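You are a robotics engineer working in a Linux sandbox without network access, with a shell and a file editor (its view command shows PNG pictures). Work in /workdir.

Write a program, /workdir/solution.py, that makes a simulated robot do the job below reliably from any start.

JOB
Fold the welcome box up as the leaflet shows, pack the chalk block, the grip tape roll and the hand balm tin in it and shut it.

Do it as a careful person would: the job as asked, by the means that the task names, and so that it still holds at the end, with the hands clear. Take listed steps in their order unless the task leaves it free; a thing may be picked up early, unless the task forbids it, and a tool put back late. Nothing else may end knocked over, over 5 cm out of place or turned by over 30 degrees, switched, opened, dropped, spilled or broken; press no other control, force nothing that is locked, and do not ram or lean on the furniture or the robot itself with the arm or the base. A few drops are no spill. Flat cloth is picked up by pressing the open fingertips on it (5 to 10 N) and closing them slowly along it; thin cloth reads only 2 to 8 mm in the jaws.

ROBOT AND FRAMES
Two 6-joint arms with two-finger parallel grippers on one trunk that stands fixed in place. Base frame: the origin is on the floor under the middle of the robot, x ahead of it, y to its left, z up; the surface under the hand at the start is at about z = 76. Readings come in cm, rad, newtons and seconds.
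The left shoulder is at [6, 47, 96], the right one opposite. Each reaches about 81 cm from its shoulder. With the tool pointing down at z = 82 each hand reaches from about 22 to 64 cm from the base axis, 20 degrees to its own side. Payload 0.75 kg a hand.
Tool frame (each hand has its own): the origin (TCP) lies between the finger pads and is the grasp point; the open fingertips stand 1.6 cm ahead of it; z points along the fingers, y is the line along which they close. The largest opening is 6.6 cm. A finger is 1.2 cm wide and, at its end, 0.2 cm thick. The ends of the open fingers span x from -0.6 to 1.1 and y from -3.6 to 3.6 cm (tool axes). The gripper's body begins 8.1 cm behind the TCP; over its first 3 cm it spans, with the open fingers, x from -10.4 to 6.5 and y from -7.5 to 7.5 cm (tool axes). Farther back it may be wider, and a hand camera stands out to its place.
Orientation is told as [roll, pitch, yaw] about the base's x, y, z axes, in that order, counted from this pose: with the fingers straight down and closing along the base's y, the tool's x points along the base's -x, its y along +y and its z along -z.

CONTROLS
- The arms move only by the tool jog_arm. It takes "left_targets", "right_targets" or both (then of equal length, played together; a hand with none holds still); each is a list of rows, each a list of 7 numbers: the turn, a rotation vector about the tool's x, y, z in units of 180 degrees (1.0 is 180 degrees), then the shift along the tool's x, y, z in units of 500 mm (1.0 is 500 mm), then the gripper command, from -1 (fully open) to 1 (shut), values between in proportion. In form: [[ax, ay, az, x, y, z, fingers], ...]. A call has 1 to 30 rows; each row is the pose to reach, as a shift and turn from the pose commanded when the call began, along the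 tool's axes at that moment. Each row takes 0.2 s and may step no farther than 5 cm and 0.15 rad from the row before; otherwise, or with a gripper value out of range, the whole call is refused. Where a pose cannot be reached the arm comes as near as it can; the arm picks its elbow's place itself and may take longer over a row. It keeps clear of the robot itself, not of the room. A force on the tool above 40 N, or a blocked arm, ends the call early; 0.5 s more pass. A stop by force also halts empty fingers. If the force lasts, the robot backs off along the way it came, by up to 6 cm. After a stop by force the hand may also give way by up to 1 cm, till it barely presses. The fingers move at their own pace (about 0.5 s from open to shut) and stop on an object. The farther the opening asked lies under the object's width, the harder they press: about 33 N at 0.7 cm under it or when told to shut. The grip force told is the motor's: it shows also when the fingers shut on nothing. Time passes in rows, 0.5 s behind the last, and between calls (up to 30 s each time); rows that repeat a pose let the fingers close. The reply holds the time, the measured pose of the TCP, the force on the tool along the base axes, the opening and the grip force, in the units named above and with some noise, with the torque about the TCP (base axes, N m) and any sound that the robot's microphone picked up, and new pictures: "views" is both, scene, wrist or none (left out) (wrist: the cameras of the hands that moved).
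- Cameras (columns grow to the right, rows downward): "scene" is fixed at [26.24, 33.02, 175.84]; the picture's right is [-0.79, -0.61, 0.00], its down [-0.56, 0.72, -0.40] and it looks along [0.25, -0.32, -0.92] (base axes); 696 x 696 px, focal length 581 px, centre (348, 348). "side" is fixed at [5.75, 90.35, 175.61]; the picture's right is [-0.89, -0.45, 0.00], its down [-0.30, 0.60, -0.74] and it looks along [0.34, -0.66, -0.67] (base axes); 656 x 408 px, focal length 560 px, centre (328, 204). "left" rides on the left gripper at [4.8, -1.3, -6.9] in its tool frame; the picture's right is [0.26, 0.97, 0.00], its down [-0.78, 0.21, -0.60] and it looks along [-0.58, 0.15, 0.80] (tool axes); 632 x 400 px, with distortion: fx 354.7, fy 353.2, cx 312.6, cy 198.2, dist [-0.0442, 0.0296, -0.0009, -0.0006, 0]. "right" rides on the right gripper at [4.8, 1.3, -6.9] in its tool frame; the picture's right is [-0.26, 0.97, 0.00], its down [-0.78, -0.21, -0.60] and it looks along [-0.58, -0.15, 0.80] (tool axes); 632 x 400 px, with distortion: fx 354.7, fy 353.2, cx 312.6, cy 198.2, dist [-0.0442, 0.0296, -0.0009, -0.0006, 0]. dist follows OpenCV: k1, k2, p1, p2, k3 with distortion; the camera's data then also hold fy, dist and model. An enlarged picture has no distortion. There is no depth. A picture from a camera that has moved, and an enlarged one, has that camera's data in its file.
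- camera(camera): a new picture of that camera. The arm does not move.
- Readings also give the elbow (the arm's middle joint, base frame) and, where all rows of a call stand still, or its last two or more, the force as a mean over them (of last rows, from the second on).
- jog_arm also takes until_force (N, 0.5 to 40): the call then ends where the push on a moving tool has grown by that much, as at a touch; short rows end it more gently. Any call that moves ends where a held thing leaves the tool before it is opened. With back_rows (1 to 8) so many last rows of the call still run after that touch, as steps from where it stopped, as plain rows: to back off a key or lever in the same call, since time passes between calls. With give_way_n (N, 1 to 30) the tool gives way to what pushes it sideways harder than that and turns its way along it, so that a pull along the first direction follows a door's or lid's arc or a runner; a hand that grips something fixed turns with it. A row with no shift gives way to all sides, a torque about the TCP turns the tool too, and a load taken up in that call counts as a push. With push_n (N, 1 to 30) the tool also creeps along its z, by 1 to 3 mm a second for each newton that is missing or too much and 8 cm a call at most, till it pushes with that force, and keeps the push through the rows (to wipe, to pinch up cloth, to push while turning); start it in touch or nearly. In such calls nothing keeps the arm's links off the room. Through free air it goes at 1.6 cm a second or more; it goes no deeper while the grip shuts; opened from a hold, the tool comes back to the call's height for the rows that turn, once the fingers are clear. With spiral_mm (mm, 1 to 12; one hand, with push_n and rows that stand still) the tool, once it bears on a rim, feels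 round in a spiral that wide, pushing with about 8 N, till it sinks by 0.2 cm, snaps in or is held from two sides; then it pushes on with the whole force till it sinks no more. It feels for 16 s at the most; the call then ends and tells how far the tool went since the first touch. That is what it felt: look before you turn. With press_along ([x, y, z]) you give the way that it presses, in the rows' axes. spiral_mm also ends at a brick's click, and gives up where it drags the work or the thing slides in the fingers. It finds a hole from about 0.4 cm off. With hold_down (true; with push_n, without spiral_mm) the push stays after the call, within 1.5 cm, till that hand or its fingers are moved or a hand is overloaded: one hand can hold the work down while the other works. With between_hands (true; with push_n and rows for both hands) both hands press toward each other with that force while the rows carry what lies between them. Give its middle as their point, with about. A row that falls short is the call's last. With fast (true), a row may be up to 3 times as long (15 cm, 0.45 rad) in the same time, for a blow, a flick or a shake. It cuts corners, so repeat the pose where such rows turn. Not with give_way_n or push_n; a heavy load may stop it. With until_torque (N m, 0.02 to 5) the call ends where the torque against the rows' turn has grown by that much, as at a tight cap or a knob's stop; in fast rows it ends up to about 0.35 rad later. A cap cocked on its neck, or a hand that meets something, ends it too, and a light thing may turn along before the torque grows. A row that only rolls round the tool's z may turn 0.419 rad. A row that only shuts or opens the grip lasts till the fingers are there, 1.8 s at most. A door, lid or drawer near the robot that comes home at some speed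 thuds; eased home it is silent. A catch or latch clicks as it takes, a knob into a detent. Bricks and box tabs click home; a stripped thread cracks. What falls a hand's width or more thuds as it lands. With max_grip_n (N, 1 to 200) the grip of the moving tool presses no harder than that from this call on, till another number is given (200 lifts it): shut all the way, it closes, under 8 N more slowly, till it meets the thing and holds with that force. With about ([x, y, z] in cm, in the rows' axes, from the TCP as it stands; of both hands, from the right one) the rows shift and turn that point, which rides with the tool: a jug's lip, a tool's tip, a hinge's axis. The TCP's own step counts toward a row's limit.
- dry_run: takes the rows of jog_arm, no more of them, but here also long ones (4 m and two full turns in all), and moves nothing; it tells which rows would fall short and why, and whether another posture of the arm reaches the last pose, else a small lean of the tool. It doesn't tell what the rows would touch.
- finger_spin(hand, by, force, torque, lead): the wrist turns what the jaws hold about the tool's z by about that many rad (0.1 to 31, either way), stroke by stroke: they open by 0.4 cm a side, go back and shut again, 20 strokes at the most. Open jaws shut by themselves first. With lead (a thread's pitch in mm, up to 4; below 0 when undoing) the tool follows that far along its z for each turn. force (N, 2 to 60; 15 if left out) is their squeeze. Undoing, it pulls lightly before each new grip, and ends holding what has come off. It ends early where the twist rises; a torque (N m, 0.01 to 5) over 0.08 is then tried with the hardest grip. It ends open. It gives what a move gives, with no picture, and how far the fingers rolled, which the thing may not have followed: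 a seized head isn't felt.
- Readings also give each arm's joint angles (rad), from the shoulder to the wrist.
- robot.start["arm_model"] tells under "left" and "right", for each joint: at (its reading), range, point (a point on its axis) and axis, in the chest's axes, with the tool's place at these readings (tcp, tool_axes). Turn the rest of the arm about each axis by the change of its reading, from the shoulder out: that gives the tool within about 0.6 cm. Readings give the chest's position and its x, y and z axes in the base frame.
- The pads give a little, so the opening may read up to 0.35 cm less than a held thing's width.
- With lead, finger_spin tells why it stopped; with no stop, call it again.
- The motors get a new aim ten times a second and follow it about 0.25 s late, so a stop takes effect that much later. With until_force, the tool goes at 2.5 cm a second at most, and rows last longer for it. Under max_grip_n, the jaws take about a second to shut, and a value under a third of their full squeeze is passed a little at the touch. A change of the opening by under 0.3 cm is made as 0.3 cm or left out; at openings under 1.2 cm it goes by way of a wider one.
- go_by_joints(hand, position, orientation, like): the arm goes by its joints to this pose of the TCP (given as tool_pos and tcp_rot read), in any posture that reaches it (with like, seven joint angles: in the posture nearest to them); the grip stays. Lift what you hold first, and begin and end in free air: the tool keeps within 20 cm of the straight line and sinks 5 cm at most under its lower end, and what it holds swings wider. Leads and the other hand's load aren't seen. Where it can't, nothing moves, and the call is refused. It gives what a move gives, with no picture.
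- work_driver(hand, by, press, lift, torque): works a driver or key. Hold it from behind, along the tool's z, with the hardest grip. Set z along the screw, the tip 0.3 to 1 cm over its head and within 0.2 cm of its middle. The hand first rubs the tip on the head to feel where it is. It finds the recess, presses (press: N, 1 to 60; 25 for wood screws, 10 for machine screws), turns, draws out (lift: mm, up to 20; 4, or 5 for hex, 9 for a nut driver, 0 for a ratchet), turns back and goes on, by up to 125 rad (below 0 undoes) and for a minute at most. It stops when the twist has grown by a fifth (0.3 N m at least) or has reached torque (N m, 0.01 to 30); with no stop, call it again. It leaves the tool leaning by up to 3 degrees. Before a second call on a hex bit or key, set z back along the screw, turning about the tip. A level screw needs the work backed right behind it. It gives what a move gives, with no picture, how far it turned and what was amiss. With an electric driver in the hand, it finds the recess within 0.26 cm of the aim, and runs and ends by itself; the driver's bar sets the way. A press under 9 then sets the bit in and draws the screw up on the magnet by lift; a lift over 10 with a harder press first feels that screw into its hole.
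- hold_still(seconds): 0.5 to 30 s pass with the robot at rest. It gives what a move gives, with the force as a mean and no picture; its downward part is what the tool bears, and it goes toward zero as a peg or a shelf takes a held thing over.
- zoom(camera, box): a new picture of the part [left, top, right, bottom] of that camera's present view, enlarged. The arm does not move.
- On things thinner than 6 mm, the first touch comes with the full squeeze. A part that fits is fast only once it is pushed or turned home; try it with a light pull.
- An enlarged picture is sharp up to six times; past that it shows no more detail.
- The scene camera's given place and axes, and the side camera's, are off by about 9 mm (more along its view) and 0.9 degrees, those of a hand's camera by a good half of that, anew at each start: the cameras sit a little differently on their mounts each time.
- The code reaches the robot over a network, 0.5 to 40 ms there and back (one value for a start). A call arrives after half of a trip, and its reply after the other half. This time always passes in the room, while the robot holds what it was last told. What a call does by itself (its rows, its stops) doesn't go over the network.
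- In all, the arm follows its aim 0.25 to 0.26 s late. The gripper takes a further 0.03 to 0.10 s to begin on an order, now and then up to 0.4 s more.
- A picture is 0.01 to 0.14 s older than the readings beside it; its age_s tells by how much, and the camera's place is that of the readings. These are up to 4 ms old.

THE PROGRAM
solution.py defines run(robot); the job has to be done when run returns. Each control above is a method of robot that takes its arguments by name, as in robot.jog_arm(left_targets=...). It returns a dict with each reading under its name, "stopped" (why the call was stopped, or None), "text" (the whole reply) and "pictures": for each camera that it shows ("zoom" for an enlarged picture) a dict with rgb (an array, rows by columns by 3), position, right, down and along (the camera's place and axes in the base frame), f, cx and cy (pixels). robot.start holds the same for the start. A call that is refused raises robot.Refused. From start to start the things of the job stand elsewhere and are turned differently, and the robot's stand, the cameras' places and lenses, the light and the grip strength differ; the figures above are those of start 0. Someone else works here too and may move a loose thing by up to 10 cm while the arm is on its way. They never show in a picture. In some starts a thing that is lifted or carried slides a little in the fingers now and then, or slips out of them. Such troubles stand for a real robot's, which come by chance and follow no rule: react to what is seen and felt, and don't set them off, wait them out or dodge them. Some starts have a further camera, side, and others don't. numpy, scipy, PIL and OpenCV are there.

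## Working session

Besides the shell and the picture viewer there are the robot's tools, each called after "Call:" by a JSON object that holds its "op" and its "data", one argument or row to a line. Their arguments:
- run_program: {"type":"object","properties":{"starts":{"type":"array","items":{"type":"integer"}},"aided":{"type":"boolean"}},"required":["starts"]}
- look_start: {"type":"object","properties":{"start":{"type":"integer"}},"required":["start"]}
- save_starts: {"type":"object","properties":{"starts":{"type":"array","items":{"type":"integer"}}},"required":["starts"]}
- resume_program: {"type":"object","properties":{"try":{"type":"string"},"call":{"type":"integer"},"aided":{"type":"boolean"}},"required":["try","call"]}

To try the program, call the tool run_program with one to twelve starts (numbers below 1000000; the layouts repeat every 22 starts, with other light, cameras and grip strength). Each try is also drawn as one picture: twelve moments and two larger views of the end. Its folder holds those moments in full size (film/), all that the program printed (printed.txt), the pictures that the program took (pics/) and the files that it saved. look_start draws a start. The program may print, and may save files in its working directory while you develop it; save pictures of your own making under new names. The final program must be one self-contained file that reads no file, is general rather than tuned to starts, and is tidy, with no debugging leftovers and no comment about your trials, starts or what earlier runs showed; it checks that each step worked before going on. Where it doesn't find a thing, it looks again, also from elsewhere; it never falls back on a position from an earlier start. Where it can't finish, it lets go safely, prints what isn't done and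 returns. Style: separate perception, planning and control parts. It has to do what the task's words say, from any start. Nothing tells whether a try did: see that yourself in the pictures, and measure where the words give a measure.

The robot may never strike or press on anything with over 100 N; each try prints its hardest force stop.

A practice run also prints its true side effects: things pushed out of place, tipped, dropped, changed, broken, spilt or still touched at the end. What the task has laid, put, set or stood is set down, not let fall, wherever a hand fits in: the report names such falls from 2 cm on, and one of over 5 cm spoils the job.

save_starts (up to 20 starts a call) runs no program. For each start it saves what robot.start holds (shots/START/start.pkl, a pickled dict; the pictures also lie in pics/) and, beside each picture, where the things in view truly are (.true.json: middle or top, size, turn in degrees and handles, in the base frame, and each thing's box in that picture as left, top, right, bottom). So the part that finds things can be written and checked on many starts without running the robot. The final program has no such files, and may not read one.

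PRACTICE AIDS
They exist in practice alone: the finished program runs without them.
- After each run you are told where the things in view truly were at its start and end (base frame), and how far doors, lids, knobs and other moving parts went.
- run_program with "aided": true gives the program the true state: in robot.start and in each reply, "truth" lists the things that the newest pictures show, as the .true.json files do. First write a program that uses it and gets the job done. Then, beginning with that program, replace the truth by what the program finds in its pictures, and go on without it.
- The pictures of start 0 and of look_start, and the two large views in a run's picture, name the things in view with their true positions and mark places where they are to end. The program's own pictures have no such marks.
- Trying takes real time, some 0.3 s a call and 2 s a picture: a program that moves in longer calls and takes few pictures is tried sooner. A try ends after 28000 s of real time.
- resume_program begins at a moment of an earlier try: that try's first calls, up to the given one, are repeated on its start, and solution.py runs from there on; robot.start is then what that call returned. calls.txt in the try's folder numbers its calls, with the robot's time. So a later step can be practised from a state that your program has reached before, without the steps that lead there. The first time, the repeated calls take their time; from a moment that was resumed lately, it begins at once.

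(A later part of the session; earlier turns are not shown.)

```bash
cd /workdir && cat d_hand.py dev.py e.py mk.py; cat sm.sh lg.sh pin.py
```

```text
# ----------------------------------------------------------------------------------------------
# Control: moving one arm
# ----------------------------------------------------------------------------------------------

class Hand:
    """Moves the fingertips along steps, leading each joint by its sag, its dead band and its load."""

    def __init__(self, robot, name):
        self.robot, self.name, self.reply = robot, name, robot.start
        self.model = ArmModel(name, robot.start)
        self.q = self.model.read_joints(self.reply)
        self.aim, self.band, self.force, self.opening = None, np.zeros(6), np.zeros(3), OPEN
        self.jarred, self.parked, self.clicks = False, False, 0

    @property
    def gap(self):
        return self.reply[self.name + '_grip_width']

    @property
    def squeeze(self):
        return self.reply[self.name + '_gripper_force']

    @property
    def meant(self):
        return Step(*self.model.tip(self.q), self.opening, self.force)

    @property
    def actual(self):
        return Step(*self.model.tip(self.model.read_joints(self.reply)), self.opening)

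    @property
    def lag(self):
        return self.actual.tip - self.meant.tip

    def adopt(self, aim):
        """The robot now aims at this pose, and is where its readings say."""
        self.aim, self.q, self.force = aim, self.model.read_joints(self.reply), np.zeros(3)
        sag, band = self.model.slack(self.q)
        aimed = self.model.nominal_joints(*aim, near=self.q)
        self.band = np.zeros(6) if aimed is None else np.clip((aimed - self.q - sag) / band, -1, 1)

    def place_by_joints(self, tcp, axes):
        """Goes to a pose as the readings tell it, which also settles where the robot aims."""
        orientation = Rotation.from_matrix(axes @ DOWN).as_euler('xyz')
        self.reply = self.robot.go_by_joints(hand=self.name, position=tcp.tolist(), orientation=orientation.tolist())
        self.adopt((tcp, axes))
        self.jarred = False

    def rows(self, steps, pace):
        """For each row: the pose to aim at, the opening, and the joints, dead bands and force that go with it."""
        model, rows = self.model, []
        last, q, band, force = self.meant, self.q, self.band, self.force
        for step in steps:
            twist = turn_vector(last.axes.T @ step.axes)
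            count = math.ceil(max(norm(step.tip - last.tip) / pace, norm(twist) / min(0.11, 0.02 + pace / 10),
                                  norm(step.force - last.force) / 6, 1e-3))
            opening = last.opening if step.opening is None else step.opening
            for share in np.arange(1, count + 1) / count:
                new = model.joints(last.tip + share * (step.tip - last.tip), last.axes @ turn(share * twist), q)
                if new is None:
                    raise Trouble('the %s arm cannot reach' % self.name)
                push = last.force + share * (step.force - last.force)
                sag, width = model.slack(new)
                lead = model.wind_up(new, push)
                swung = np.clip(band + (new - q + 0.1 * (lead - model.wind_up(new, force))) / 4e-4, -1, 1)
                if np.abs((swung - band) * width).max() > 0.012:
                    aim = q + model.slack(q)[0] + width * swung + model.wind_up(q, force)
                    rows.append((model.nominal(aim), rows[-1][1] if rows else self.opening, q, swung, force))
                q, band, force = new, swung, push
                rows.append((model.nominal(q + sag + width * band + lead), opening, q, band, force))
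            last = step.using(opening)
        return rows

    def follow(self, steps, pace=1.0, wait=0, **options):
        """Plays the steps, about so many cm a row, then waits so many rows; tells whether nothing stopped them."""
        rows = self.rows(steps, pace)
        rows += rows[-1:] * wait
        for first in range(0, len(rows), 30):
            batch, (tcp, axes) = rows[first:first + 30], self.aim
            targets = [[*(turn_vector(axes.T @ to_axes) / np.pi).tolist(), *((to - tcp) @ axes / 50).tolist(),
                        float(np.clip(1 - 2 * opening / OPEN, -1, 1))] for (to, to_axes), opening, *_ in batch]
            self.reply = self.robot.jog_arm(**{self.name + '_targets': targets}, views='none', **options)
            self.aim, self.opening, self.q, self.band, self.force = batch[-1]
            self.parked, self.clicks = False, self.clicks + self.reply['text'].count('click')
            if 'out of reach' in self.reply['text']:
                self.place_by_joints(*self.model.read_pose(self.reply))
                raise Trouble('the %s arm cannot reach' % self.name)
            if self.reply['stopped']:
                self.opening = self.opening if self.squeeze > 10 else self.gap
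                q = self.model.read_joints(self.reply)
                self.adopt(self.model.nominal(q + self.model.slack(q)[0] * ('held thing' in self.reply['stopped'])))
                self.jarred = True
                return False
        return True

    def settle(self, step, most=1.2):
        """Leads the last step further, by so many cm at most, until the fingertips are as low as it asks."""
        lead = 0.0
        for _ in range(4):
            short = self.actual.tip[2] - step.tip[2]
            if short < 0.1 or lead >= most:
                return
            lead = min(lead + short, most)
            self.follow([Step(step.tip - lead * UP, step.axes, step.opening, step.force)], pace=0.4, wait=1)

    def grip(self, opening, wait=3, **options):
        return self.follow([self.meant.using(opening)], wait=wait, **options)

    def let_go(self, opening, distance=6.0):
        """Eases off, opens, and draws the fingers out along their length, even if a stop comes between."""
        here = self.actual
        eased = here.shifted((0.2 + abs(here.axes[2, 1]) * (opening - self.gap) / 2) * UP)
        for _ in range(4):
            if self.follow([eased, eased.using(opening)], wait=1) and self.follow(
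                    [eased.withdrawn(distance, opening)], pace=1.5):
                return
        raise Trouble('the %s hand is stuck' % self.name)

    def way_to(self, goal, height):
        """Steps up to a height, across with the wrist turning the way that its joints allow, and down to the goal."""
        start = self.meant.using(force=np.zeros(3))
        end = self.model.joints(goal.tip, goal.axes)
        if end is None:
            raise Trouble('the %s arm cannot reach' % self.name)
        first, last = start.tip + UP * max(height - start.tip[2], 0), goal.tip + UP * max(height - goal.tip[2], 0)
        steps = [Step(first, start.axes)]
        count = math.ceil(max(np.abs(end - self.q).max() / 0.3, norm(last - first) / 10, 1))
        for share in np.arange(1, count + 1) / count:
            tip, axes = self.model.tip(self.q + share * (end - self.q))
            tip[2] = first[2] + share * (last[2] - first[2])
            steps.append(Step(tip, axes, goal.opening))
        for step in steps:
            for _ in range(20):
                if ease(self.model, [step]) < 0:
                    step.tip -= 0.5 * unit((step.tip - self.model.shoulder) * [1, 1, 0])
        return steps + [goal]

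    def travel(self, goal, height=TABLE + 9, **options):
        if self.jarred:
            self.follow(self.way_to(goal, height)[:1], pace=2.0, wait=1)
            self.place_by_joints(*self.aim)
        return self.follow(self.way_to(goal, height), pace=3.5, **options)


    def park(self):
        """Rises, and goes to the side, out of the other arm's way and out of the scene camera's."""
        if not self.parked:
            if self.aim is not None and self.actual.tip[2] < TABLE + 24:
                self.follow(self.way_to(self.meant, TABLE + 25)[:1], pace=3.0)
            self.place_by_joints(np.array([25.0, -72 * self.model.side, 106]), about(UP, -45 * self.model.side) @ DOWN)
            self.parked = True

# ---------------- development harness ----------------
import pickle, base64, zlib
np.set_printoptions(precision=2, suppress=True, linewidth=200)
TRUE = {'left side': 'left side', 'right side': 'right side', 'front wall': 'front', 'wall top': 'top', 'inner wall': 'inner',
        'back wall': 'back', 'lid': 'lid', 'lid flap': 'flap', 'left lid wing': 'left wing', 'right lid wing': 'right wing'}
SHORT = {n: (''.join(w[0] for w in n.split()) if ' ' in n else n) for n in FLAPS}
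import builtins
LOG = open('log.txt', 'w')
def print(*a, **k): builtins.print(*a, file=LOG, flush=True, **k)
class Spy:
    def __init__(s, robot, n=0):
        s.t = 0; s.gaps = {}; s.r, s.start, s.Refused, s.n, s.last, s.log = robot, robot.start, robot.Refused, n, robot.start, []
    def __getattr__(s, k):
        f = getattr(s.r, k)
        def call(**kw):
            r = s.last = f(**kw); s.n += 1; s.t = r.get('t', s.t)
            if 'left_grip_width' in r: s.gaps = {a: b for a, b in r.items() if a not in ('pictures', 'truth', 'text')}
            for l in r['text'].split('\n'):
                if not l.startswith(('t:', 'left_', 'right_', 'chest', 'left joints allow', 'right joints allow', 'stops so far')) and l.strip() and k not in ('camera', 'zoom'): print('  >>', s.n, l[:220])
            return r
        return call
def true_angles(r):
    return {TRUE.get(t['name'][12:], t['name'][12:]): t['now'] for t in r.get('truth', []) if 'now' in t and t['name'].startswith('welcome')}
def fmt(a): return ' '.join('%s=%.0f' % (SHORT[k], v) for k, v in a.items() if abs(v) > 1.5)
KEEP = [True]
_observe = Tracker.observe
def observe(self, view):
    self.drawing = None; camera = view.camera
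    if KEEP[0]: pickle.dump((self.state, self.cover, self.strayed, self.loose, SPY.last, {h: m.__dict__ for h, m in self.models.items()}, SPY.gaps), open('o%03d.pkl' % SPY.n, 'wb'))
    ok = _observe(self, view); im = view.rgb[:, :, ::-1].copy(); r = SPY.last
    if self.drawing:
        for u, s, m in zip(*self.drawing[:3]):
            if s: cv2.circle(im, (int(u[0] + .5), int(u[1] + .5)), 1, (0, 255, 0) if m else (0, 0, 255), -1)
    cv2.imwrite('k%03d.jpg' % SPY.n, im)
    tb = [t for t in r.get('truth', []) if t['name'] == 'welcome box']
    print('%d t%.0f see %s %s %s' % (SPY.n, SPY.t, camera, 'ok' if ok else 'FAIL', np.sum(list(self.support.values()), 0)), self.state[self.POSE].round(1),
          ' '.join('%s=%.0f%s' % (SHORT[k], v, '?' if self.doubt(k) > 3 else '') for k, v in self.box.angles.items() if abs(v) > 1.5),
          *(['| true', tb[0]['centre'][:2], tb[0]['yaw'], 'tilt%s' % tb[0]['tilt'] if tb[0]['tilt'] else ''] if tb else []), fmt(true_angles(r)))
    return ok
Tracker.observe = observe
_follow = Hand.follow
VERBOSE = [True]
def follow(self, steps, pace=1.0, wait=0, **o):
    ok = _follow(self, steps, pace, wait, **o); r = self.reply
    SPY.log.append((self.name, self.q, self.band, self.force, self.aim, self.model.read_joints(r), r[self.name + '_wrist_force'], r[self.name + '_moment']))
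    if VERBOSE[0] and pace < 3: print('   %d %s lag' % (SPY.n, self.name[0]), self.lag, 'F', r[self.name + '_wrist_force'], 'w', self.gap, 'gf', self.squeeze)
    return ok
Hand.follow = follow
def note(self, what, cam='left'):
    r = SPY.camera(camera=cam); cv2.imwrite('k%03d.jpg' % SPY.n, r['pictures'][cam]['rgb'][:, :, ::-1].copy())
    tb = [t for t in r.get('truth', []) if t['name'] == 'welcome box']
    print('%d note %s' % (SPY.n, what), *([tb[0]['centre'], tb[0]['yaw'], tb[0]['tilt']] if tb else []), fmt(true_angles(r)))
Job.note = note
def overview(job, what='', rad=20):
    c = SPY.start['pictures']['scene'] if 'scene' in SPY.start.get('pictures', {}) else job.scene0
    X = job.box.at(0, 2, 3); P = picture_pose(c); l = (X - P[0]) @ P[1]; u = l[:2] / l[2] * c['f'] + c['cx']; k = c['f'] * rad / norm(X - c['position'])
    r = SPY.zoom(camera='scene', box=[int(max(0, u[0] - k)), int(max(0, u[1] - k)), int(min(696, u[0] + k)), int(min(696, u[1] + k))])
    cv2.imwrite('k%03d.jpg' % SPY.n, r['pictures']['zoom']['rgb'][:, :, ::-1].copy())
    print('%d over %s' % (SPY.n, what), fmt(true_angles(r)))
def save(job, tag):
    keep = [(o, o.robot) for o in (job, job.left, job.right)]
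    for o, _ in keep: o.robot = None
    reps = job.left.reply, job.right.reply
    for h in (job.left, job.right): h.reply = {k: v for k, v in h.reply.items() if k not in ('pictures', 'truth')}
    job.tracker.drawing = None
    def plain(o): return {k: ({n: (*g.place, g.yaw) for n, g in v.items()} if k == 'goods' else v) for k, v in o.__dict__.items() if k not in ('model', 'models', 'left', 'right', 'tracker', 'robot') and not callable(v)}
    pickle.dump([plain(o) for o in (job, job.left, job.right, job.left.model, job.right.model, job.tracker)], open('s%03d.pkl' % SPY.n, 'wb'))
    for o, r in keep: o.robot = r
    job.left.reply, job.right.reply = reps
    if tag: print('== SAVED', SPY.n, tag)
def begin(robot):
    global SPY
    SPY = Spy(robot, globals().get('RESUME_AT', 0))
    if 'RESUME' not in globals():
        job = Job(SPY); job.scene0 = {k: v for k, v in robot.start['pictures']['scene'].items() if k != 'rgb'}; return job
    objs = [c.__new__(c) for c in (Job, Hand, Hand, ArmModel, ArmModel, Tracker)]
    for o, d in zip(objs, pickle.loads(zlib.decompress(base64.b64decode(RESUME)))): o.__dict__.update(d)
    job, l, r, lm, rm, tr = objs
    job.left, job.right, job.tracker, l.model, r.model, tr.models = l, r, tr, lm, rm, {'left': lm, 'right': rm}
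    job.robot = l.robot = r.robot = SPY
    for h in (l, r): h.__dict__.setdefault('jarred', False); h.__dict__.setdefault('parked', False); h.__dict__.setdefault('clicks', 0)
    job.goods = {n: Good(n, *v) for n, v in job.__dict__.get('goods', {}).items()}
    tr.__dict__.setdefault('locked', ())
    t = truth_box(job); off = {k: round(v - job.box.angles[k]) for k, v in t.angles.items() if abs(v - job.box.angles[k]) > 6 and k not in ('top', 'inner')}
    print('resume off', t.origin - job.box.origin, round(t.yaw - job.box.yaw), off)
    if not globals().get('LAX') and (off or norm(t.origin - job.box.origin) > 1): raise SystemExit('diverged')
    return job
_run = run
def whole(job):
    global Job
    cls = Job; Job = lambda robot: job
    try: _run(job.robot)
    finally: Job = cls
def run(robot):
    job = begin(robot)
    try: trial(job)
    except Exception:
        import traceback; print(traceback.format_exc()[-900:])
    finally: pickle.dump(SPY.log, open('log.pkl', 'wb'))
def probe(job, jaws, n, tag=''):
    hand = job.left; a, m = hand.actual, hand.meant
    r = SPY.camera(camera='left'); cv2.imwrite('k%03d.jpg' % SPY.n, r['pictures']['left']['rgb'][:, :, ::-1].copy())
    t = [t for t in r['truth'] if t['name'] == 'welcome box']; c = np.array(t[0]['centre']) if t else np.zeros(3)
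    if not hasattr(jaws, 'c0'): jaws.c0 = c
    y = a.axes[:, 1] * np.sign(a.axes[:, 1] @ jaws.out); A = a.tip - y * hand.gap / 2 - jaws.pivot; B = a.tip + y * hand.gap / 2 - jaws.pivot
    print('  %d %s A %.2f %.2f B %.2f %.2f tl %.1f w %.2f/%.2f gf %.1f Fz %.0f box %.1f' % (SPY.n, tag, A @ jaws.out, A[2] + .15, B @ jaws.out, B[2] + .15,
          np.degrees(turn_vector(a.axes @ m.axes.T) @ jaws.axis), hand.gap, hand.opening, hand.squeeze, hand.reply['left_wrist_force'][2], (c - jaws.c0) @ jaws.out), fmt({k: v for k, v in true_angles(r).items() if k in n}))

def truth_box(job):
    """the true box in the estimate's frame (dev only)"""
    ang, tb = {}, None
    for cam in ('scene', 'left'):
        r = SPY.camera(camera=cam); ang.update(true_angles(r))
        tb = next((t for t in r.get('truth', []) if t['name'] == 'welcome box'), tb)
    return Box(tb['centre'][0] + 0.8, tb['centre'][1], tb['yaw'], {**job.box.angles, **ang})
def resync(job):
    for h in (job.left, job.right):
        h.reply = SPY.start; h.opening = OPEN; h.place_by_joints(*h.model.read_pose(SPY.start))
    job.tracker.expect(truth_box(job), 0.5, stirred=1.0); job.inspect(job.box.at(0, -3))
_inspect = Job.inspect
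def inspect(self, *a, **k):
    _inspect(self, *a, **k); save(self, None)
Job.inspect = inspect
def multi(job, what, cams=('side', 'scene', 'left'), names=('back', 'lid', 'flap', 'left wing', 'right wing', 'top')):
    ang, tb = {}, None
    for cam in cams:
        r = SPY.camera(camera=cam); ang.update(true_angles(r))
        tb = next((t for t in r.get('truth', []) if t['name'] == 'welcome box'), tb)
        if cam == cams[0]: n = SPY.n; cv2.imwrite('k%03d.jpg' % n, r['pictures'][cam]['rgb'][:, :, ::-1].copy())
    print('%d note %s' % (n, what), *([tb['centre'], tb['yaw'], tb['tilt']] if tb else []), ' '.join('%s=%.0f' % (SHORT[k], ang[k]) for k in names if k in ang))
Job.multi = multi

_attempt = Job.attempt
def attempt(self, stage):
    print('== STAGE', stage.__name__, SPY.n, 't%.0f' % SPY.t); save(self, None) if self.left.aim else 0
    return _attempt(self, stage)
Job.attempt = attempt
_sight = Job.sight
def sight(self, view, name, near, spread):
    g = _sight(self, view, name, near, spread); im = view.rgb[:, :, ::-1].copy()
    t = [t for t in SPY.last.get('truth', []) if t['name'] == name]
    if g: cv2.polylines(im, [np.round(cv2.convexHull(view.project(self.tracker.pose_of(view), g.corners).astype('f4')) * 16).astype('i4')], True, (0, 255, 0), 1, cv2.LINE_AA, 4)
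    cv2.imwrite('g%03d%s.jpg' % (SPY.n, name[0]), im); pickle.dump((view.rgb, view.hidden, view.focal, view.centre, self.tracker.pose_of(view), near, spread), open('g%03d%s.pkl' % (SPY.n, name[0]), 'wb'))
    print(SPY.n, 'sight', view.camera, name[:5], *((g.place, '%.0f' % g.yaw, 'box', ((g.place - self.box.origin) @ self.box.axes)[:2]) if g else ('NONE',)), *(('| true', t[0]['centre'], t[0]['yaw'], t[0]['tilt'] or '') if t else ()))
    return g
Job.sight = sight
def trial(job):
    VERBOSE[0] = True
    whole(job); overview(job)
import sys, base64, zlib
parts = ['a_geo.py', 'b_see.py', 'c_plan.py', 'd_hand.py', 'e_job.py']
s = '\n'.join(open(p).read() for p in parts)
if sys.argv[1:] != ['final']:
    s += open('dev.py').read() + '\n\n' + open('e.py').read()
    if len(sys.argv) > 2:
        s += '\nRESUME_AT = %s\nRESUME = %r\n' % (sys.argv[-1], base64.b64encode(zlib.compress(open('%s/s%03d.pkl' % (sys.argv[1], int(sys.argv[2])), 'rb').read())).decode())
open('solution.py', 'w').write(s); compile(s, 'solution.py', 'exec')
#!/bin/bash
# sm.sh RUN... : summary of the logs
for d in $(for r in "$@"; do ls -d runs/${r}*; done); do echo "--- $d: $(grep STAGE $d/log.txt | awk '{printf "%s@%s ", substr($3,1,9), $4}') fails $(grep -c FAIL $d/log.txt)"
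grep -h 'TROUBLE\|Stopped\|Error\|limit at\|blocked' $d/log.txt | cut -c1-${W:-130} | head -${N:-6}; tail -1 $d/log.txt | cut -c1-150; done
#!/bin/bash
# lg.sh RUN [START] : compact log
cut -c1-${W:-190} runs/$1_start${2:-0}/log.txt | sed "${S:-s/zzz//}"
import re,sys,glob
# pinch statistics: press reading and outcome
for d in sorted(sum((glob.glob('runs/%s*'%r) for r in sys.argv[1:]),[])):
    L=open(d+'/log.txt').read().split('\n'); out=[]; last=''
    for i,l in enumerate(L):
        if 'STAGE' in l: out.append('\n  '+l.split()[2][:9]+':')
        if ' see ' in l: last=l
        m=re.search(r'note bent to (5[5-9])\b',l)
        if m:
            F=[x for x in L[i-4:i] if ' lag ' in x]
            f=re.search(r'F \[(.*?)\]',F[-3] if len(F)>2 else F[0]).group(1); w=re.search(r' w ([\d.]+)',F[-1]).group(1)
            stop='!' if any('>>' in x for x in L[i-4:i]) else ''
            out.append('%s(%s)w%s%s'%(l.split()[0],','.join('%.0f'%float(v) for v in f.split(',')),w[:3],stop))
    print(d,' '.join(out[:] if len(out)<50 else out[:30]))
```

```bash
cd /workdir && cat a_geo.py
```

```text
"""Fold the welcome box, pack the chalk block, the grip tape roll and the hand balm tin, and shut it."""
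import contextlib
import itertools
import math

import cv2
import numpy as np
from scipy.spatial.transform import Rotation

# ----------------------------------------------------------------------------------------------
# Geometry (cm, degrees unless a name says otherwise)
# ----------------------------------------------------------------------------------------------

UP = np.array([0.0, 0.0, 1.0])
TABLE = 76.0
CARD = 0.3


class Trouble(Exception):
    """A step can't be done."""


def sind(a):
    return math.sin(math.radians(a))


def cosd(a):
    return math.cos(math.radians(a))


def atan2d(y, x):
    return math.degrees(math.atan2(y, x))


def wrap(a):
    return (a + 180) % 360 - 180


def norm(v):
    return float(np.linalg.norm(v))


def unit(v):
    return np.asarray(v, float) / norm(v)


def heading(a):
    return np.array([cosd(a), sind(a), 0.0])


def turn(vector):
    return cv2.Rodrigues(np.array(vector, float))[0]


def turn_vector(matrix):
    return Rotation.from_matrix(matrix).as_rotvec()


def about(axis, degrees):
    return turn(np.asarray(axis, float) * math.radians(degrees))


def axes_from(z, x):
    z = unit(z)
    x = unit(np.asarray(x, float) - z * (z @ x))
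    return np.column_stack([x, np.cross(z, x), z])


def within(polygon, points):
    """Which of the points lie inside the polygon."""
    a = np.asarray(polygon, float)
    b = np.roll(a, -1, 0)
    x, y = points[:, :1], points[:, 1:2]
    rise = np.where(b[:, 1] == a[:, 1], 1.0, b[:, 1] - a[:, 1])
    crossed = ((a[:, 1] > y) != (b[:, 1] > y)) & (x < a[:, 0] + (y - a[:, 1]) * (b[:, 0] - a[:, 0]) / rise)
    return crossed.sum(1) % 2 == 1


# ----------------------------------------------------------------------------------------------
# Model of the box: x to its right, y towards the lid, the origin under the middle of the base
# ----------------------------------------------------------------------------------------------

def mirrored(half):
    return half + [(-x, y) for x, y in reversed(half)]


def blank_pattern():
    """name: (parent, middle of its crease, the way outward, outline), as the blank lies flat."""
    panels = {
        'base': (None, None, None, mirrored([(8.65, -7.16), (8.65, 7.16)])),
        'front': ('base', (0, -7.16), (0, -1), mirrored([(8.8, -7.16), (8.8, -11.47)])),
        'top': ('front', (0, -11.47), (0, -1), mirrored([(8.4, -11.47), (8.4, -12.14)])),
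        'inner': ('top', (0, -12.14), (0, -1), mirrored(
            [(8.4, -12.14), (8.1, -16.22), (6.5, -16.22), (6.33, -16.52), (3.2, -16.52), (3.05, -16.22)])),
        'back': ('base', (0, 7.16), (0, 1), mirrored([(8.65, 7.16), (8.65, 11.47)])),
        'lid': ('back', (0, 11.47), (0, 1), mirrored([(8.3, 11.47), (8.3, 24.8)])),
        'flap': ('lid', (0, 24.8), (0, 1), mirrored([(7.73, 24.8), (6.58, 28.26)])),
    }
    right = {
        'side': ('base', (8.65, 0), (1, 0), [(8.65, -6.9), (12.96, -6.9), (12.96, 6.9), (8.65, 6.9)]),
        'front ear': ('side', (10.9, -6.83), (0, -1),
                      [(9.0, -6.83), (9.0, -12.39), (11.77, -12.39), (12.78, -10.4), (12.78, -6.83)]),
        'back ear': ('side', (10.9, 6.83), (0, 1),
                     [(9.0, 6.83), (9.0, 11.85), (11.8, 11.85), (12.78, 9.85), (12.78, 6.83)]),
        'wing': ('lid', (8.22, 19), (1, 0), [(8.22, 24.05), (11.73, 22.75), (11.73, 15.9), (11.02, 14.55),
                                            (10.33, 13.46), (9.66, 12.73), (8.95, 12.23), (8.22, 12.1)]),
    }
    for side, s in (('left ', -1), ('right ', 1)):
        for name, (parent, (hx, hy), (ox, oy), outline) in right.items():
            parent = side + parent if parent == 'side' else parent
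            panels[side + name] = (parent, (s * hx, hy), (s * ox, oy), [(s * x, y) for x, y in outline])
    return panels


PANELS = blank_pattern()
FLAPS = [name for name in PANELS if name != 'base']


def lineage(name):
    """The flaps whose creases carry this panel, itself included."""
    return [] if name == 'base' else lineage(PANELS[name][0]) + [name]


def carried_by(flaps):
    return [name for name in PANELS if set(flaps) & set(lineage(name))]


class Box:
    """Where the blank lies and how far each crease is bent (0 is flat, 90 is done)."""

    def __init__(self, x, y, yaw, angles=None):
        self.origin, self.yaw = np.array([x, y, TABLE]), float(yaw)
        self.axes = about(UP, yaw)
        self.angles = {**dict.fromkeys(FLAPS, 0.0), **(angles or {})}
        self._placings = {'base': (self.axes, self.origin)}

    @property
    def height(self):
        return max(self.on(name, x, y)[2] for name, panel in PANELS.items() for x, y in panel[3]) + CARD / 2

    def bent(self, angles):
        return Box(*self.origin[:2], self.yaw, {**self.angles, **angles})

    def moved(self, x, y, yaw):
        return Box(x, y, yaw, self.angles)

    def at(self, x, y, z=0.0):
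        return self.origin + self.axes @ np.array([x, y, z], float)

    def placing(self, name):
        """The rotation and the shift that take a point of the flat pattern into the base frame."""
        if name not in self._placings:
            parent, crease, outward, _ = PANELS[name]
            axes, shift = self.placing(parent)
            fold = about([outward[1], -outward[0], 0], self.angles[name])
            pivot = np.array([*crease, CARD / 2])
            self._placings[name] = axes @ fold, shift + axes @ (pivot - fold @ pivot)
        return self._placings[name]

    def on(self, name, x, y, z=CARD / 2):
        axes, shift = self.placing(name)
        return shift + axes @ np.array([x, y, z], float)

    def crease(self, name):
        """A flap's crease: its middle, its axis, and the way that the flap points when it is unbent."""
        parent, crease, outward, _ = PANELS[name]
        axes, _ = self.placing(parent)
        return self.on(parent, *crease), axes @ [outward[1], -outward[0], 0], axes @ [*outward, 0]


# ----------------------------------------------------------------------------------------------
# Model of the goods
# ----------------------------------------------------------------------------------------------

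CHALK, ROLL, TIN = 'chalk block', 'grip tape roll', 'hand balm tin'
BOARD = 0.9


def circle(radius):
    return [(radius * cosd(a), radius * sind(a)) for a in range(0, 360, 15)]


class Good:
    """A thing to be packed: where the middle of its underside is, and how it is turned."""

    SHAPES = {CHALK: (mirrored([(2.5, -2.0), (2.5, 2.0)]), 2.8), ROLL: (circle(2.25), 2.5), TIN: (circle(2.35), 2.4)}

    def __init__(self, name, x, y, z, yaw=0.0):
        self.name, self.place, self.yaw = name, np.array([x, y, z], float), yaw

    @property
    def corners(self):
        outline, height = self.SHAPES[self.name]
        return np.array([(x, y, z) for z in (0, height) for x, y in outline]) @ about(UP, self.yaw).T + self.place


# ----------------------------------------------------------------------------------------------
# Model of an arm. A pose is that of the point between the fingertips, where they truly are.
# ----------------------------------------------------------------------------------------------

DOWN = np.diag([-1.0, 1.0, -1.0])
TIP = np.array([0.27, 0.0, 1.6])
OPEN = 6.6


def spin_y(a):
    c, s = math.cos(a), math.sin(a)
    return np.array([[c, 0, s], [0, 1, 0], [-s, 0, c]])


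def spin_z(a):
    c, s = math.cos(a), math.sin(a)
    return np.array([[c, -s, 0], [s, c, 0], [0, 0, 1]])


def picture_pose(picture):
    left, _, right = np.linalg.svd(np.column_stack([picture['right'], picture['down'], picture['along']]))
    return np.array(picture['position'], float), left @ right


class ArmModel:
    """Kinematics of one arm, with the errors of its joint zeros, of its foot and of its camera mount."""

    UPPER, KINK, FORE, HAND = math.hypot(30, 6), math.atan2(6, 30), 30.0, 20.0
    STIFFNESS = np.array([77.0, 130.0, 300.0, 50.0, 60.0, 40.0])  # N m / rad
    WORK = np.array([42.0, 10.0, TABLE])

    def __init__(self, hand, start):
        given = start['arm_model'][hand]
        self.hand, self.side = hand, -1 if hand == 'left' else 1
        self.shoulder = np.array([6.0, -47.0 * self.side, 96.0])
        self.range = np.delete(np.array(given['range'], float), 2, 0)
        self.error = np.zeros(18)
        tcp, axes = self.read_pose(start)
        place, view = picture_pose(start['pictures'][hand])
        self.mount = axes.T @ (place - tcp), axes.T @ view

    def read_pose(self, reply):
        axes = Rotation.from_euler('xyz', reply[self.hand + '_tcp_rot']).as_matrix() @ DOWN
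        return np.array(reply[self.hand + '_tool_pos'], float), axes

    def read_joints(self, reply):
        told = np.delete(np.array(reply[self.hand + '_joint angles'], float), 2)
        finer = self.nominal_joints(*self.read_pose(reply), near=told)
        return finer if finer is not None and np.abs(finer - told).max() < 0.01 else told

    def picture_joints(self, picture, reply):
        """The joints at the moment of a picture, which was taken at about these readings."""
        place, view = picture_pose(picture)
        axes, near = view @ self.mount[1].T, self.read_joints(reply)
        finer = self.nominal_joints(place - axes @ self.mount[0], axes, near)
        return near if finer is None else finer

    def nominal(self, q):
        swing = spin_z(self.side * q[0])
        fore = swing @ spin_y(q[1] + q[2])
        axes = fore @ spin_z(self.side * q[3]) @ spin_y(q[4]) @ spin_z(self.side * q[5])
        elbow = self.shoulder + self.UPPER * (swing @ spin_y(q[1] + self.KINK))[:, 2]
        return elbow + self.FORE * fore[:, 2] + self.HAND * axes[:, 2], axes

    def nominal_joints(self, tcp, axes, near=None):
        wrist = tcp - self.HAND * axes[:, 2] - self.shoulder
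        bend = (wrist @ wrist - self.UPPER ** 2 - self.FORE ** 2) / (2 * self.UPPER * self.FORE)
        if abs(bend) > 1:
            return None
        swing, elbow = math.atan2(wrist[1], wrist[0]), math.acos(bend)
        lift = (math.atan2(math.hypot(*wrist[:2]), wrist[2])
                - math.atan2(self.FORE * math.sin(elbow), self.UPPER + self.FORE * math.cos(elbow)))
        m = (spin_z(swing) @ spin_y(lift + elbow)).T @ axes
        q = np.array([self.side * swing, lift - self.KINK, elbow + self.KINK, self.side * math.atan2(m[1, 2], m[0, 2]),
                      math.acos(np.clip(m[2, 2], -1, 1)), self.side * math.atan2(m[2, 1], -m[2, 0])])
        return q if near is None else near + (q - near + np.pi) % (2 * np.pi) - np.pi

    def tool(self, q, error=None):
        error = self.error if error is None else error
        tcp, axes = self.nominal(q + error[:6])
        foot = turn(error[9:12])
        return foot @ (tcp - self.WORK) + self.WORK + error[6:9], foot @ axes

    def tip(self, q):
        tcp, axes = self.tool(q)
        return tcp + axes @ TIP, axes

    def camera(self, q, error):
        tcp, axes = self.tool(q, error)
        return tcp + axes @ (self.mount[0] + error[12:15]), axes @ self.mount[1] @ turn(error[15:18])

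    def joints(self, tip, axes, near=None):
        """The readings at which the fingertips truly have this pose, or None."""
        foot = turn(self.error[9:12]).T
        tcp = foot @ (tip - axes @ TIP - self.WORK - self.error[6:9]) + self.WORK
        q = self.nominal_joints(tcp, foot @ axes, None if near is None else near + self.error[:6])
        return None if q is None else q - self.error[:6]

    def margin(self, q):
        """How far the nearest joint is from its end, or the elbow from straight (rad)."""
        if q is None:
            return -1.0
        return min((q - self.range[:, 0]).min(), (self.range[:, 1] - q).min(), q[2] - self.KINK - 0.2, q[4] - 0.1)

    def slack(self, q):
        """How far each joint sags under the arm's weight, and the half width of its dead band (rad)."""
        along = self.nominal(q)[1][:, 2] @ heading(math.degrees(self.side * q[0]))
        fore = math.sin(q[1] + q[2]) + 0.35 * along
        upper = 0.55 * math.sin(q[1] + self.KINK) + 0.45 * fore
        return (np.array([0, 0.0018 - 0.0348 * upper, -0.0038 - 0.0022 * fore, 0, 0, 0]),
                np.array([0.0026, 0.0064 + 0.0175 * upper, 0.0089 - 0.0013 * fore, 0.0031, 0.0041, 0.0028]))

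    def jacobian(self, q):
        """The fingertips' shift (cm) for each joint's turn (rad)."""
        def tip(joints):
            tcp, axes = self.nominal(joints)
            return tcp + axes @ TIP
        return np.column_stack([(tip(q + step) - tip(q)) / 1e-4 for step in 1e-4 * np.eye(6)])

    def wind_up(self, q, force):
        """How far the joints' aims have to lead for the fingertips to push with this force (N)."""
        return self.jacobian(q).T @ force / 100 / self.STIFFNESS if np.any(force) else np.zeros(6)
```

```bash
cd /workdir && ./sm.sh 069; python3 pin.py 069_start14 069_start11 069_start7 069_start3 069_start1 069_start9
```

```text
--- runs/069_start1: find_blan@0 fold_side@20  fails 0
  >> 22 stopped in row 12 (left hand): the force on the tool passed its limit at 40 N (the readings are from after the stop); the 
  >> 33 stopped in row 3 (left hand): the force on the tool passed its limit at 40 N (the readings are from after the stop); the c
  >> 43 stopped in row 1 (left hand): the force on the tool passed its limit at 40 N (the readings are from after the stop); the c
  >> 54 stopped in row 19 (left hand): the force on the tool passed its limit at 40 N (the readings are from after the stop); the 
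57 note TROUBLE the left arm cannot reach [53.4, 17.7, 76.1] -28.0 0 ls=23
59 note TROUBLE the left arm cannot reach [53.4, 17.7, 76.1] -28.0 0 ls=23
64 over  
--- runs/069_start11: find_blan@0 fold_side@20 fold_ears@99 fold_fron@153 roll_over@237 fold_lid_@342 raise_bac@520 pack_all@593 shut@691  fails 4
842 note TROUBLE the lid does not stay shut [42.1, 20.5, 76.1] -13.0 0 flap=23 lid=55 lw=88 rw=88 back=53 lbe=86 top=91 rbe=87 ls=
987 note TROUBLE the lid does not stay shut [42.6, 21.1, 76.1] -16.0 0 flap=22 lw=88 lid=55 rw=88 top=92 ls=89 lfe=90 inner=88 lbe
1134 note TROUBLE the lid does not stay shut [43.2, 21.7, 76.1] -17.0 0 flap=21 lw=88 lid=55 top=92 rw=88 ls=89 lfe=90 inner=87 lb
Stopped, as the lid does not stay shut. Not done: shutting the box.
1137 over  
--- runs/069_start14: find_blan@0 fold_side@20 fold_ears@135 fold_fron@190 roll_over@278 fold_lid_@346  fails 0
463 note TROUBLE the right wing does not stay up [39.9, 24.6, 76.2] 4.0 0 rbe=78 lbe=68 rs=89 ls=89 top=83 inner=96
584 note TROUBLE the right wing does not stay up [40.5, 25.2, 76.2] 2.0 0 rbe=78 lbe=68 rs=89 ls=89 top=84 inner=95
710 note TROUBLE the right wing does not stay up [40.4, 25.1, 76.2] 2.0 0 rbe=78 rw=27 lbe=68 rs=89 ls=89 top=84 rfe=90
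Stopped, as the right wing does not stay up. Not done: creasing the lid's wings and flap; folding up the back wall; packing the go
713 over  
--- runs/069_start3: find_blan@0 fold_side@20 fold_ears@102 fold_fron@147 roll_over@237 fold_lid_@306  fails 1
  >> 361 stopped in row 11 (left hand): the force on the tool passed its limit at 40 N (the readings are from after the stop); the
  >> 376 stopped in row 11 (left hand): the force on the tool passed its limit at 40 N (the readings are from after the stop); the
  >> 391 stopped in row 11 (left hand): the force on the tool passed its limit at 40 N (the readings are from after the stop); the
  >> 406 stopped in row 11 (left hand): the force on the tool passed its limit at 40 N (the readings are from after the stop); the
  >> 421 stopped in row 11 (left hand): the force on the tool passed its limit at 40 N (the readings are from after the stop); the
  >> 435 stopped in row 10 (left hand): the force on the tool passed its limit at 40 N (the readings are from after the stop); the
814 over  
--- runs/069_start7: find_blan@0 fold_side@19 fold_ears@122 fold_fron@215 roll_over@288 fold_lid_@356 raise_bac@683 pack_all@744 shut@824  fails 3
473 note TROUBLE the right wing does not stay up [40.3, 25.3, 76.2] 3.0 0 rbe=77 rw=4 lbe=68 rs=89 ls=90 top=85 inner=94
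602 note TROUBLE the right wing does not stay up [41.4, 25.7, 76.2] -3.0 0 rw=59 rbe=77 lbe=68 rs=89 ls=89 top=86 inner=93
864 over  
--- runs/069_start9: find_blan@0 fold_side@19  fails 0
  >> 23 stopped in row 19 (left hand): the force on the tool passed its limit at 40 N (the readings are from after the stop); the 
  >> 35 stopped in row 1 (left hand): the force on the tool passed its limit at 40 N (the readings are from after the stop); the c
38 note TROUBLE the left arm cannot reach [58.9, 29.6, 76.2] -20.0 0 ls=45
40 note TROUBLE the left arm cannot reach [58.9, 29.6, 76.2] -20.0 0 ls=45
42 note TROUBLE the left arm cannot reach [58.9, 29.6, 76.2] -20.0 0 ls=45
Stopped, as the left arm cannot reach. Not done: folding up the sides; folding in the ears; folding up the front wall; rolling the
45 over  
runs/069_start1 
  find_blan: 
  fold_side: 23(-4,2,4)w6.5! 34(-15,9,33)w6.5! 44(-22,12,32)w6.5! 55(-20,12,32)w5.5!
runs/069_start11 
  find_blan: 
  fold_side: 25(-13,3,23)w5.6 69(17,-5,17)w5.4 
  fold_ears: 
  fold_fron: 158(9,-17,17)w5.7 218(10,-14,17)w5.5 
  roll_over: 
  fold_lid_: 355(23,1,14)w1.4 365(18,2,16)w1.3 375(18,0,14)w0.0 385(20,3,15)w1.7 395(16,2,14)w2.1 413(21,2,14)w2.6 423(16,1,18)w2.4 433(15,1,15)w5.6 468(-21,2,32)w5.1 502(13,10,32)w5.6 
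  raise_bac: 
  pack_all: 
  shut:
runs/069_start11 
  find_blan: 
  fold_side: 25(-13,3,23)w5.6 69(17,-5,17)w5.4 
  fold_ears: 
  fold_fron: 158(9,-17,17)w5.7 218(10,-14,17)w5.5 
  roll_over: 
  fold_lid_: 355(23,1,14)w1.4 365(18,2,16)w1.3 375(18,0,14)w0.0 385(20,3,15)w1.7 395(16,2,14)w2.1 413(21,2,14)w2.6 423(16,1,18)w2.4 433(15,1,15)w5.6 468(-21,2,32)w5.1 502(13,10,32)w5.6 
  raise_bac: 
  pack_all: 
  shut:
runs/069_start14 
  find_blan: 
  fold_side: 25(-16,7,30)w5.6 87(13,-6,18)w5.1 
  fold_ears: 
  fold_fron: 195(8,-14,16)w5.6 259(11,-15,14)w5.6 
  roll_over: 
  fold_lid_: 359(18,1,14)w0.0 369(18,2,14)w1.4 379(14,0,14)w1.2 389(13,-0,16)w1.3 399(14,1,14)w0.0 417(15,0,14)w1.4 427(20,0,14)w0.8 437(16,1,15)w0.0 447(17,2,15)w0.6 457(17,3,14)w0.0 480(22,1,14)w0.0 490(18,1,15)w0.0 500(16,-0,15)w1.2 510(18,3,15)w1.4 520(16,2,14)w1.4 530(17,2,14)w0.0 548(19,0,15)w1.5 558(18,1,15)w0.0 568(19,2,15)w1.2 578(14,2,16)w0.0 593(12,1,15)w0.1 611(16,-1,15)w1.1 621(15,1,15)w1.2 631(12,1,17)w0.0 641(12,2,16)w0.0 651(18,3,16)w0.0 669(20,1,15)w0.4 679(20,1,16)w1.2 689(17,1,15)w0.6 699(18,2,16)w5.5
runs/069_start14 
  find_blan: 
  fold_side: 25(-16,7,30)w5.6 87(13,-6,18)w5.1 
  fold_ears: 
  fold_fron: 195(8,-14,16)w5.6 259(11,-15,14)w5.6 
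  roll_over: 
  fold_lid_: 359(18,1,14)w0.0 369(18,2,14)w1.4 379(14,0,14)w1.2 389(13,-0,16)w1.3 399(14,1,14)w0.0 417(15,0,14)w1.4 427(20,0,14)w0.8 437(16,1,15)w0.0 447(17,2,15)w0.6 457(17,3,14)w0.0 480(22,1,14)w0.0 490(18,1,15)w0.0 500(16,-0,15)w1.2 510(18,3,15)w1.4 520(16,2,14)w1.4 530(17,2,14)w0.0 548(19,0,15)w1.5 558(18,1,15)w0.0 568(19,2,15)w1.2 578(14,2,16)w0.0 593(12,1,15)w0.1 611(16,-1,15)w1.1 621(15,1,15)w1.2 631(12,1,17)w0.0 641(12,2,16)w0.0 651(18,3,16)w0.0 669(20,1,15)w0.4 679(20,1,16)w1.2 689(17,1,15)w0.6 699(18,2,16)w5.5
runs/069_start3 
  find_blan: 
  fold_side: 25(16,5,13)w5.6 67(14,-7,17)w4.9 
  fold_ears: 
  fold_fron: 152(8,-16,14)w5.7 211(8,-13,13)w5.6 
  roll_over: 
  fold_lid_: 319(21,1,15)w0.4 329(19,1,15)w5.6 362(-2,0,-8)w6.5! 377(-2,0,4)w6.5! 392(1,0,4)w6.5! 407(2,-0,4)w6.5! 422(1,0,4)w6.5! 436(-1,-1,3)w6.5! 450(4,-1,3)w6.5! 464(1,-2,6)w6.6! 478(1,-2,4)w6.6! 492(4,-1,3)w6.5! 511(0,-0,-7)w6.5! 525(3,-2,5)w6.6! 540(1,-3,5)w6.6! 555(3,-2,2)w6.5! 570(1,-2,4)w6.6! 585(2,-2,5)w6.6! 600(1,-2,6)w6.6! 615(1,-0,5)w6.6! 630(1,-1,5)w6.6! 645(1,-1,5)w6.6! 664(-0,-1,-7)w6.6! 679(4,-2,4)w6.6! 694(-0,-1,5)w6.6! 709(1,-2,4)w6.5! 724(3,-2,3)w6.5! 739(2,-2,4)w6.5! 754(3,-2,6)w6.6! 769(2,-2,5)w6.6! 784(4,-3,6)w6.6! 799(1,-1,5)w6.6!
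runs/069_start7 
  find_blan: 
  fold_side: 25(-1,9,26)w5.6 79(13,-1,13)w5.4 
  fold_ears: 
  fold_fron: 220(12,-15,15)w5.7 269(12,-14,14)w5.5 
  roll_over: 
  fold_lid_: 369(18,1,16)w1.4 379(18,1,15)w1.0 389(18,-0,13)w0.9 399(16,2,15)w0.0 409(15,1,16)w1.4 419(8,0,16)w0.9 437(17,2,14)w1.3 447(16,0,17)w1.5 457(19,0,12)w2.2 467(15,0,14)w1.8 482(16,1,16)w0.0 492(17,3,15)w2.0 510(18,-0,13)w1.1 520(12,1,17)w2.1 530(16,2,15)w1.7 540(17,2,13)w1.8 550(18,1,12)w2.5 560(14,2,16)w2.4 570(8,1,14)w5.6 631(-15,3,26)w5.6 665(8,8,35)w5.6 
  raise_bac: 
  pack_all: 
  shut:
runs/069_start9 
  find_blan: 
  fold_side: 24(-22,11,30)w5.7!
```

```bash
cd /workdir && grep -n "STAGE" runs/069_start14/log.txt; awk '/STAGE fold_lid/{f=1} f' runs/069_start14/log.txt | cut -c1-200 | head -50
```

```text
1:== STAGE find_blank 0 t0
10:== STAGE fold_sides 20 t54
101:== STAGE fold_ears 135 t332
147:== STAGE fold_front 190 t447
213:== STAGE roll_over 278 t674
262:== STAGE fold_lid_flaps 346 t830
== STAGE fold_lid_flaps 346 t830
   348 l lag [-0.08 -0.03  0.06] F [1.3, -3.0, 5.2] w 5.02 gf 0.0
   349 l lag [-0.12  0.04 -0.11] F [-1.1, 0.4, 4.1] w 1.42 gf 0.0
   350 l lag [-0.03 -0.09  0.01] F [-9.4, 6.5, 1.9] w 0.2 gf 20.2
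   351 l lag [ 0.06 -0.12 -0.  ] F [-0.1, 0.0, -7.7] w 3.0 gf 0.0
   352 l lag [ 0.05 -0.02 -0.12] F [-0.1, 0.9, -9.2] w 3.0 gf 0.0
354 t847 see left ok [186 187] [42.  25.9 -2.5] front=89 top=88 inner=92 ls=90 lfe=90 lbe=69 rs=90 rfe=90 rbe=78 | true [42.3, 25.5] -3.0  lbe=69 ls=89 top=82 lfe=90 inner=96 front=89 rbe=78 rs=89 rfe
   356 l lag [ 0.11  0.13 -0.01] F [18.1, 1.2, 14.0] w 6.6 gf 0.1
   357 l lag [-0.02  0.15  0.  ] F [13.4, 0.6, 15.4] w 6.53 gf 6.8
   358 l lag [-1.17  0.21 -1.38] F [2.1, 0.7, 4.4] w 0.0 gf 19.9
359 note bent to 57 [42.6, 25.4, 76.1] -3.0 0 rbe=78 lbe=69 rs=89 ls=89 inner=96 rfe=90
   360 l lag [-0.34  0.28 -0.11] F [-13.9, 0.5, 15.8] w 6.24 gf 1.3
   361 l lag [-0.16  0.09 -0.1 ] F [8.3, 1.4, -8.2] w 6.6 gf 0.1
   362 l lag [ 0.05 -0.    0.05] F [-1.3, -0.8, -8.4] w 6.6 gf 0.1
364 t878 see left ok [74 74] [41.5 25.8 -0.8] front=89 top=88 inner=92 ls=90 lfe=90 lbe=69 rs=90 rfe=90 rbe=78 | true [41.8, 25.4] -1.0  rbe=78 lbe=69 rs=89 ls=89 top=82 inner=96
   366 l lag [0.15 0.12 0.01] F [17.5, 1.7, 13.9] w 6.6 gf 0.1
   367 l lag [0.04 0.16 0.  ] F [10.8, -0.5, 16.1] w 6.53 gf 8.2
   368 l lag [-0.96  0.08 -1.06] F [4.3, 0.7, 9.1] w 1.45 gf 0.1
369 note bent to 57 [42.0, 25.3, 76.2] -1.0 0 rbe=78 lbe=69 rs=89 ls=89 rfe=90 inner=96
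   370 l lag [-0.34  0.16 -0.09] F [-16.7, 0.1, 17.4] w 6.14 gf 1.8
   371 l lag [-0.1   0.08 -0.04] F [10.4, 0.2, -7.5] w 6.53 gf 0.2
   372 l lag [-0.01  0.05  0.02] F [-2.0, -1.4, -7.8] w 6.53 gf 0.0
374 t906 see left ok [75 75] [41.2 25.7  0.6] front=89 top=88 inner=92 ls=90 lfe=90 lbe=69 rs=90 rfe=90 rbe=78 | true [41.5, 25.3] 0.0  rbe=78 lbe=69 rs=89 ls=89 top=83 inner=96
   376 l lag [0.15 0.14 0.02] F [14.3, 0.5, 14.1] w 6.6 gf 1.5
   377 l lag [0.09 0.15 0.02] F [13.5, 1.2, 15.3] w 6.53 gf 9.0
   378 l lag [-1.    0.08 -1.09] F [2.2, 0.9, 9.8] w 1.25 gf 0.0
379 note bent to 58 [41.7, 25.1, 76.2] 1.0 0 rbe=78 lbe=69 rs=89 ls=89 rfe=90 inner=96
   380 l lag [-0.35  0.17 -0.06] F [-14.8, -0.1, 17.1] w 6.3 gf 1.5
   381 l lag [-0.19  0.12 -0.08] F [11.1, 1.1, -6.9] w 6.6 gf 0.0
   382 l lag [ 0.02  0.03 -0.08] F [-0.8, -0.9, -8.1] w 6.6 gf 0.0
384 t936 see left ok [74 74] [40.8 25.5  1.8] front=89 top=88 inner=92 ls=90 lfe=90 lbe=69 rs=90 rfe=90 rbe=78 | true [41.1, 25.1] 1.0  rbe=78 lbe=69 rs=89 ls=89 top=83 inner=96
   386 l lag [0.16 0.11 0.03] F [13.3, -0.1, 15.9] w 6.6 gf 0.5
   387 l lag [0.11 0.13 0.03] F [12.2, 0.7, 15.7] w 6.53 gf 8.1
   388 l lag [-0.96  0.05 -1.07] F [3.6, -0.4, 9.2] w 1.39 gf 0.1
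389 note bent to 58 [41.2, 25.0, 76.2] 2.0 0 rbe=78 lbe=69 rs=89 ls=89 rfe=90 inner=96
   390 l lag [-0.37  0.12 -0.09] F [-16.9, 1.6, 18.2] w 6.17 gf 1.8
   391 l lag [-0.13  0.08 -0.08] F [9.9, 1.0, -7.8] w 6.57 gf 0.0
   392 l lag [ 0.04  0.1  -0.09] F [-1.3, -1.1, -8.0] w 6.57 gf 0.1
394 t965 see left ok [74 74] [40.4 25.4  3.1] front=89 top=88 inner=92 ls=90 lfe=90 lbe=69 rs=90 rfe=90 rbe=78 | true [40.7, 25.0] 3.0  rbe=78 lbe=69 rs=89 ls=89 top=83 inner=96
   396 l lag [0.14 0.06 0.03] F [14.3, 0.8, 13.9] w 6.6 gf 1.0
   397 l lag [0.1  0.08 0.03] F [12.9, 0.0, 14.7] w 6.53 gf 7.2
   398 l lag [-1.18  0.12 -1.28] F [2.6, 0.4, 4.5] w 0.0 gf 2.9
399 note bent to 55 [41.1, 25.0, 76.1] 3.0 0 rbe=78 lbe=69 rs=89 ls=89 rfe=90 inner=96
   400 l lag [-0.33  0.23 -0.08] F [-15.1, 2.6, 17.7] w 6.3 gf 1.6
   401 l lag [-0.18  0.1  -0.11] F [7.8, 1.0, -6.9] w 6.6 gf 0.0
   402 l lag [-0.04  0.02 -0.05] F [-1.4, -1.4, -7.8] w 6.6 gf 0.1
404 t995 see left ok [76 76] [39.9 25.3  4.8] front=89 top=88 inner=92 ls=90 lfe=90 lbe=69 rs=90 rfe=90 rbe=78 | true [40.2, 24.8] 4.0  rbe=78 lbe=69 rs=89 ls=89 top=83 inner=96
   406 l lag [-0.04  0.    0.  ] F [2.0, -2.8, 5.5] w 5.12 gf 0.0
   407 l lag [-0.14  0.11 -0.17] F [-1.4, 0.2, 4.3] w 1.55 gf 0.0
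   408 l lag [-0.03 -0.   -0.02] F [-9.1, 5.8, 2.2] w 0.2 gf 20.3
```

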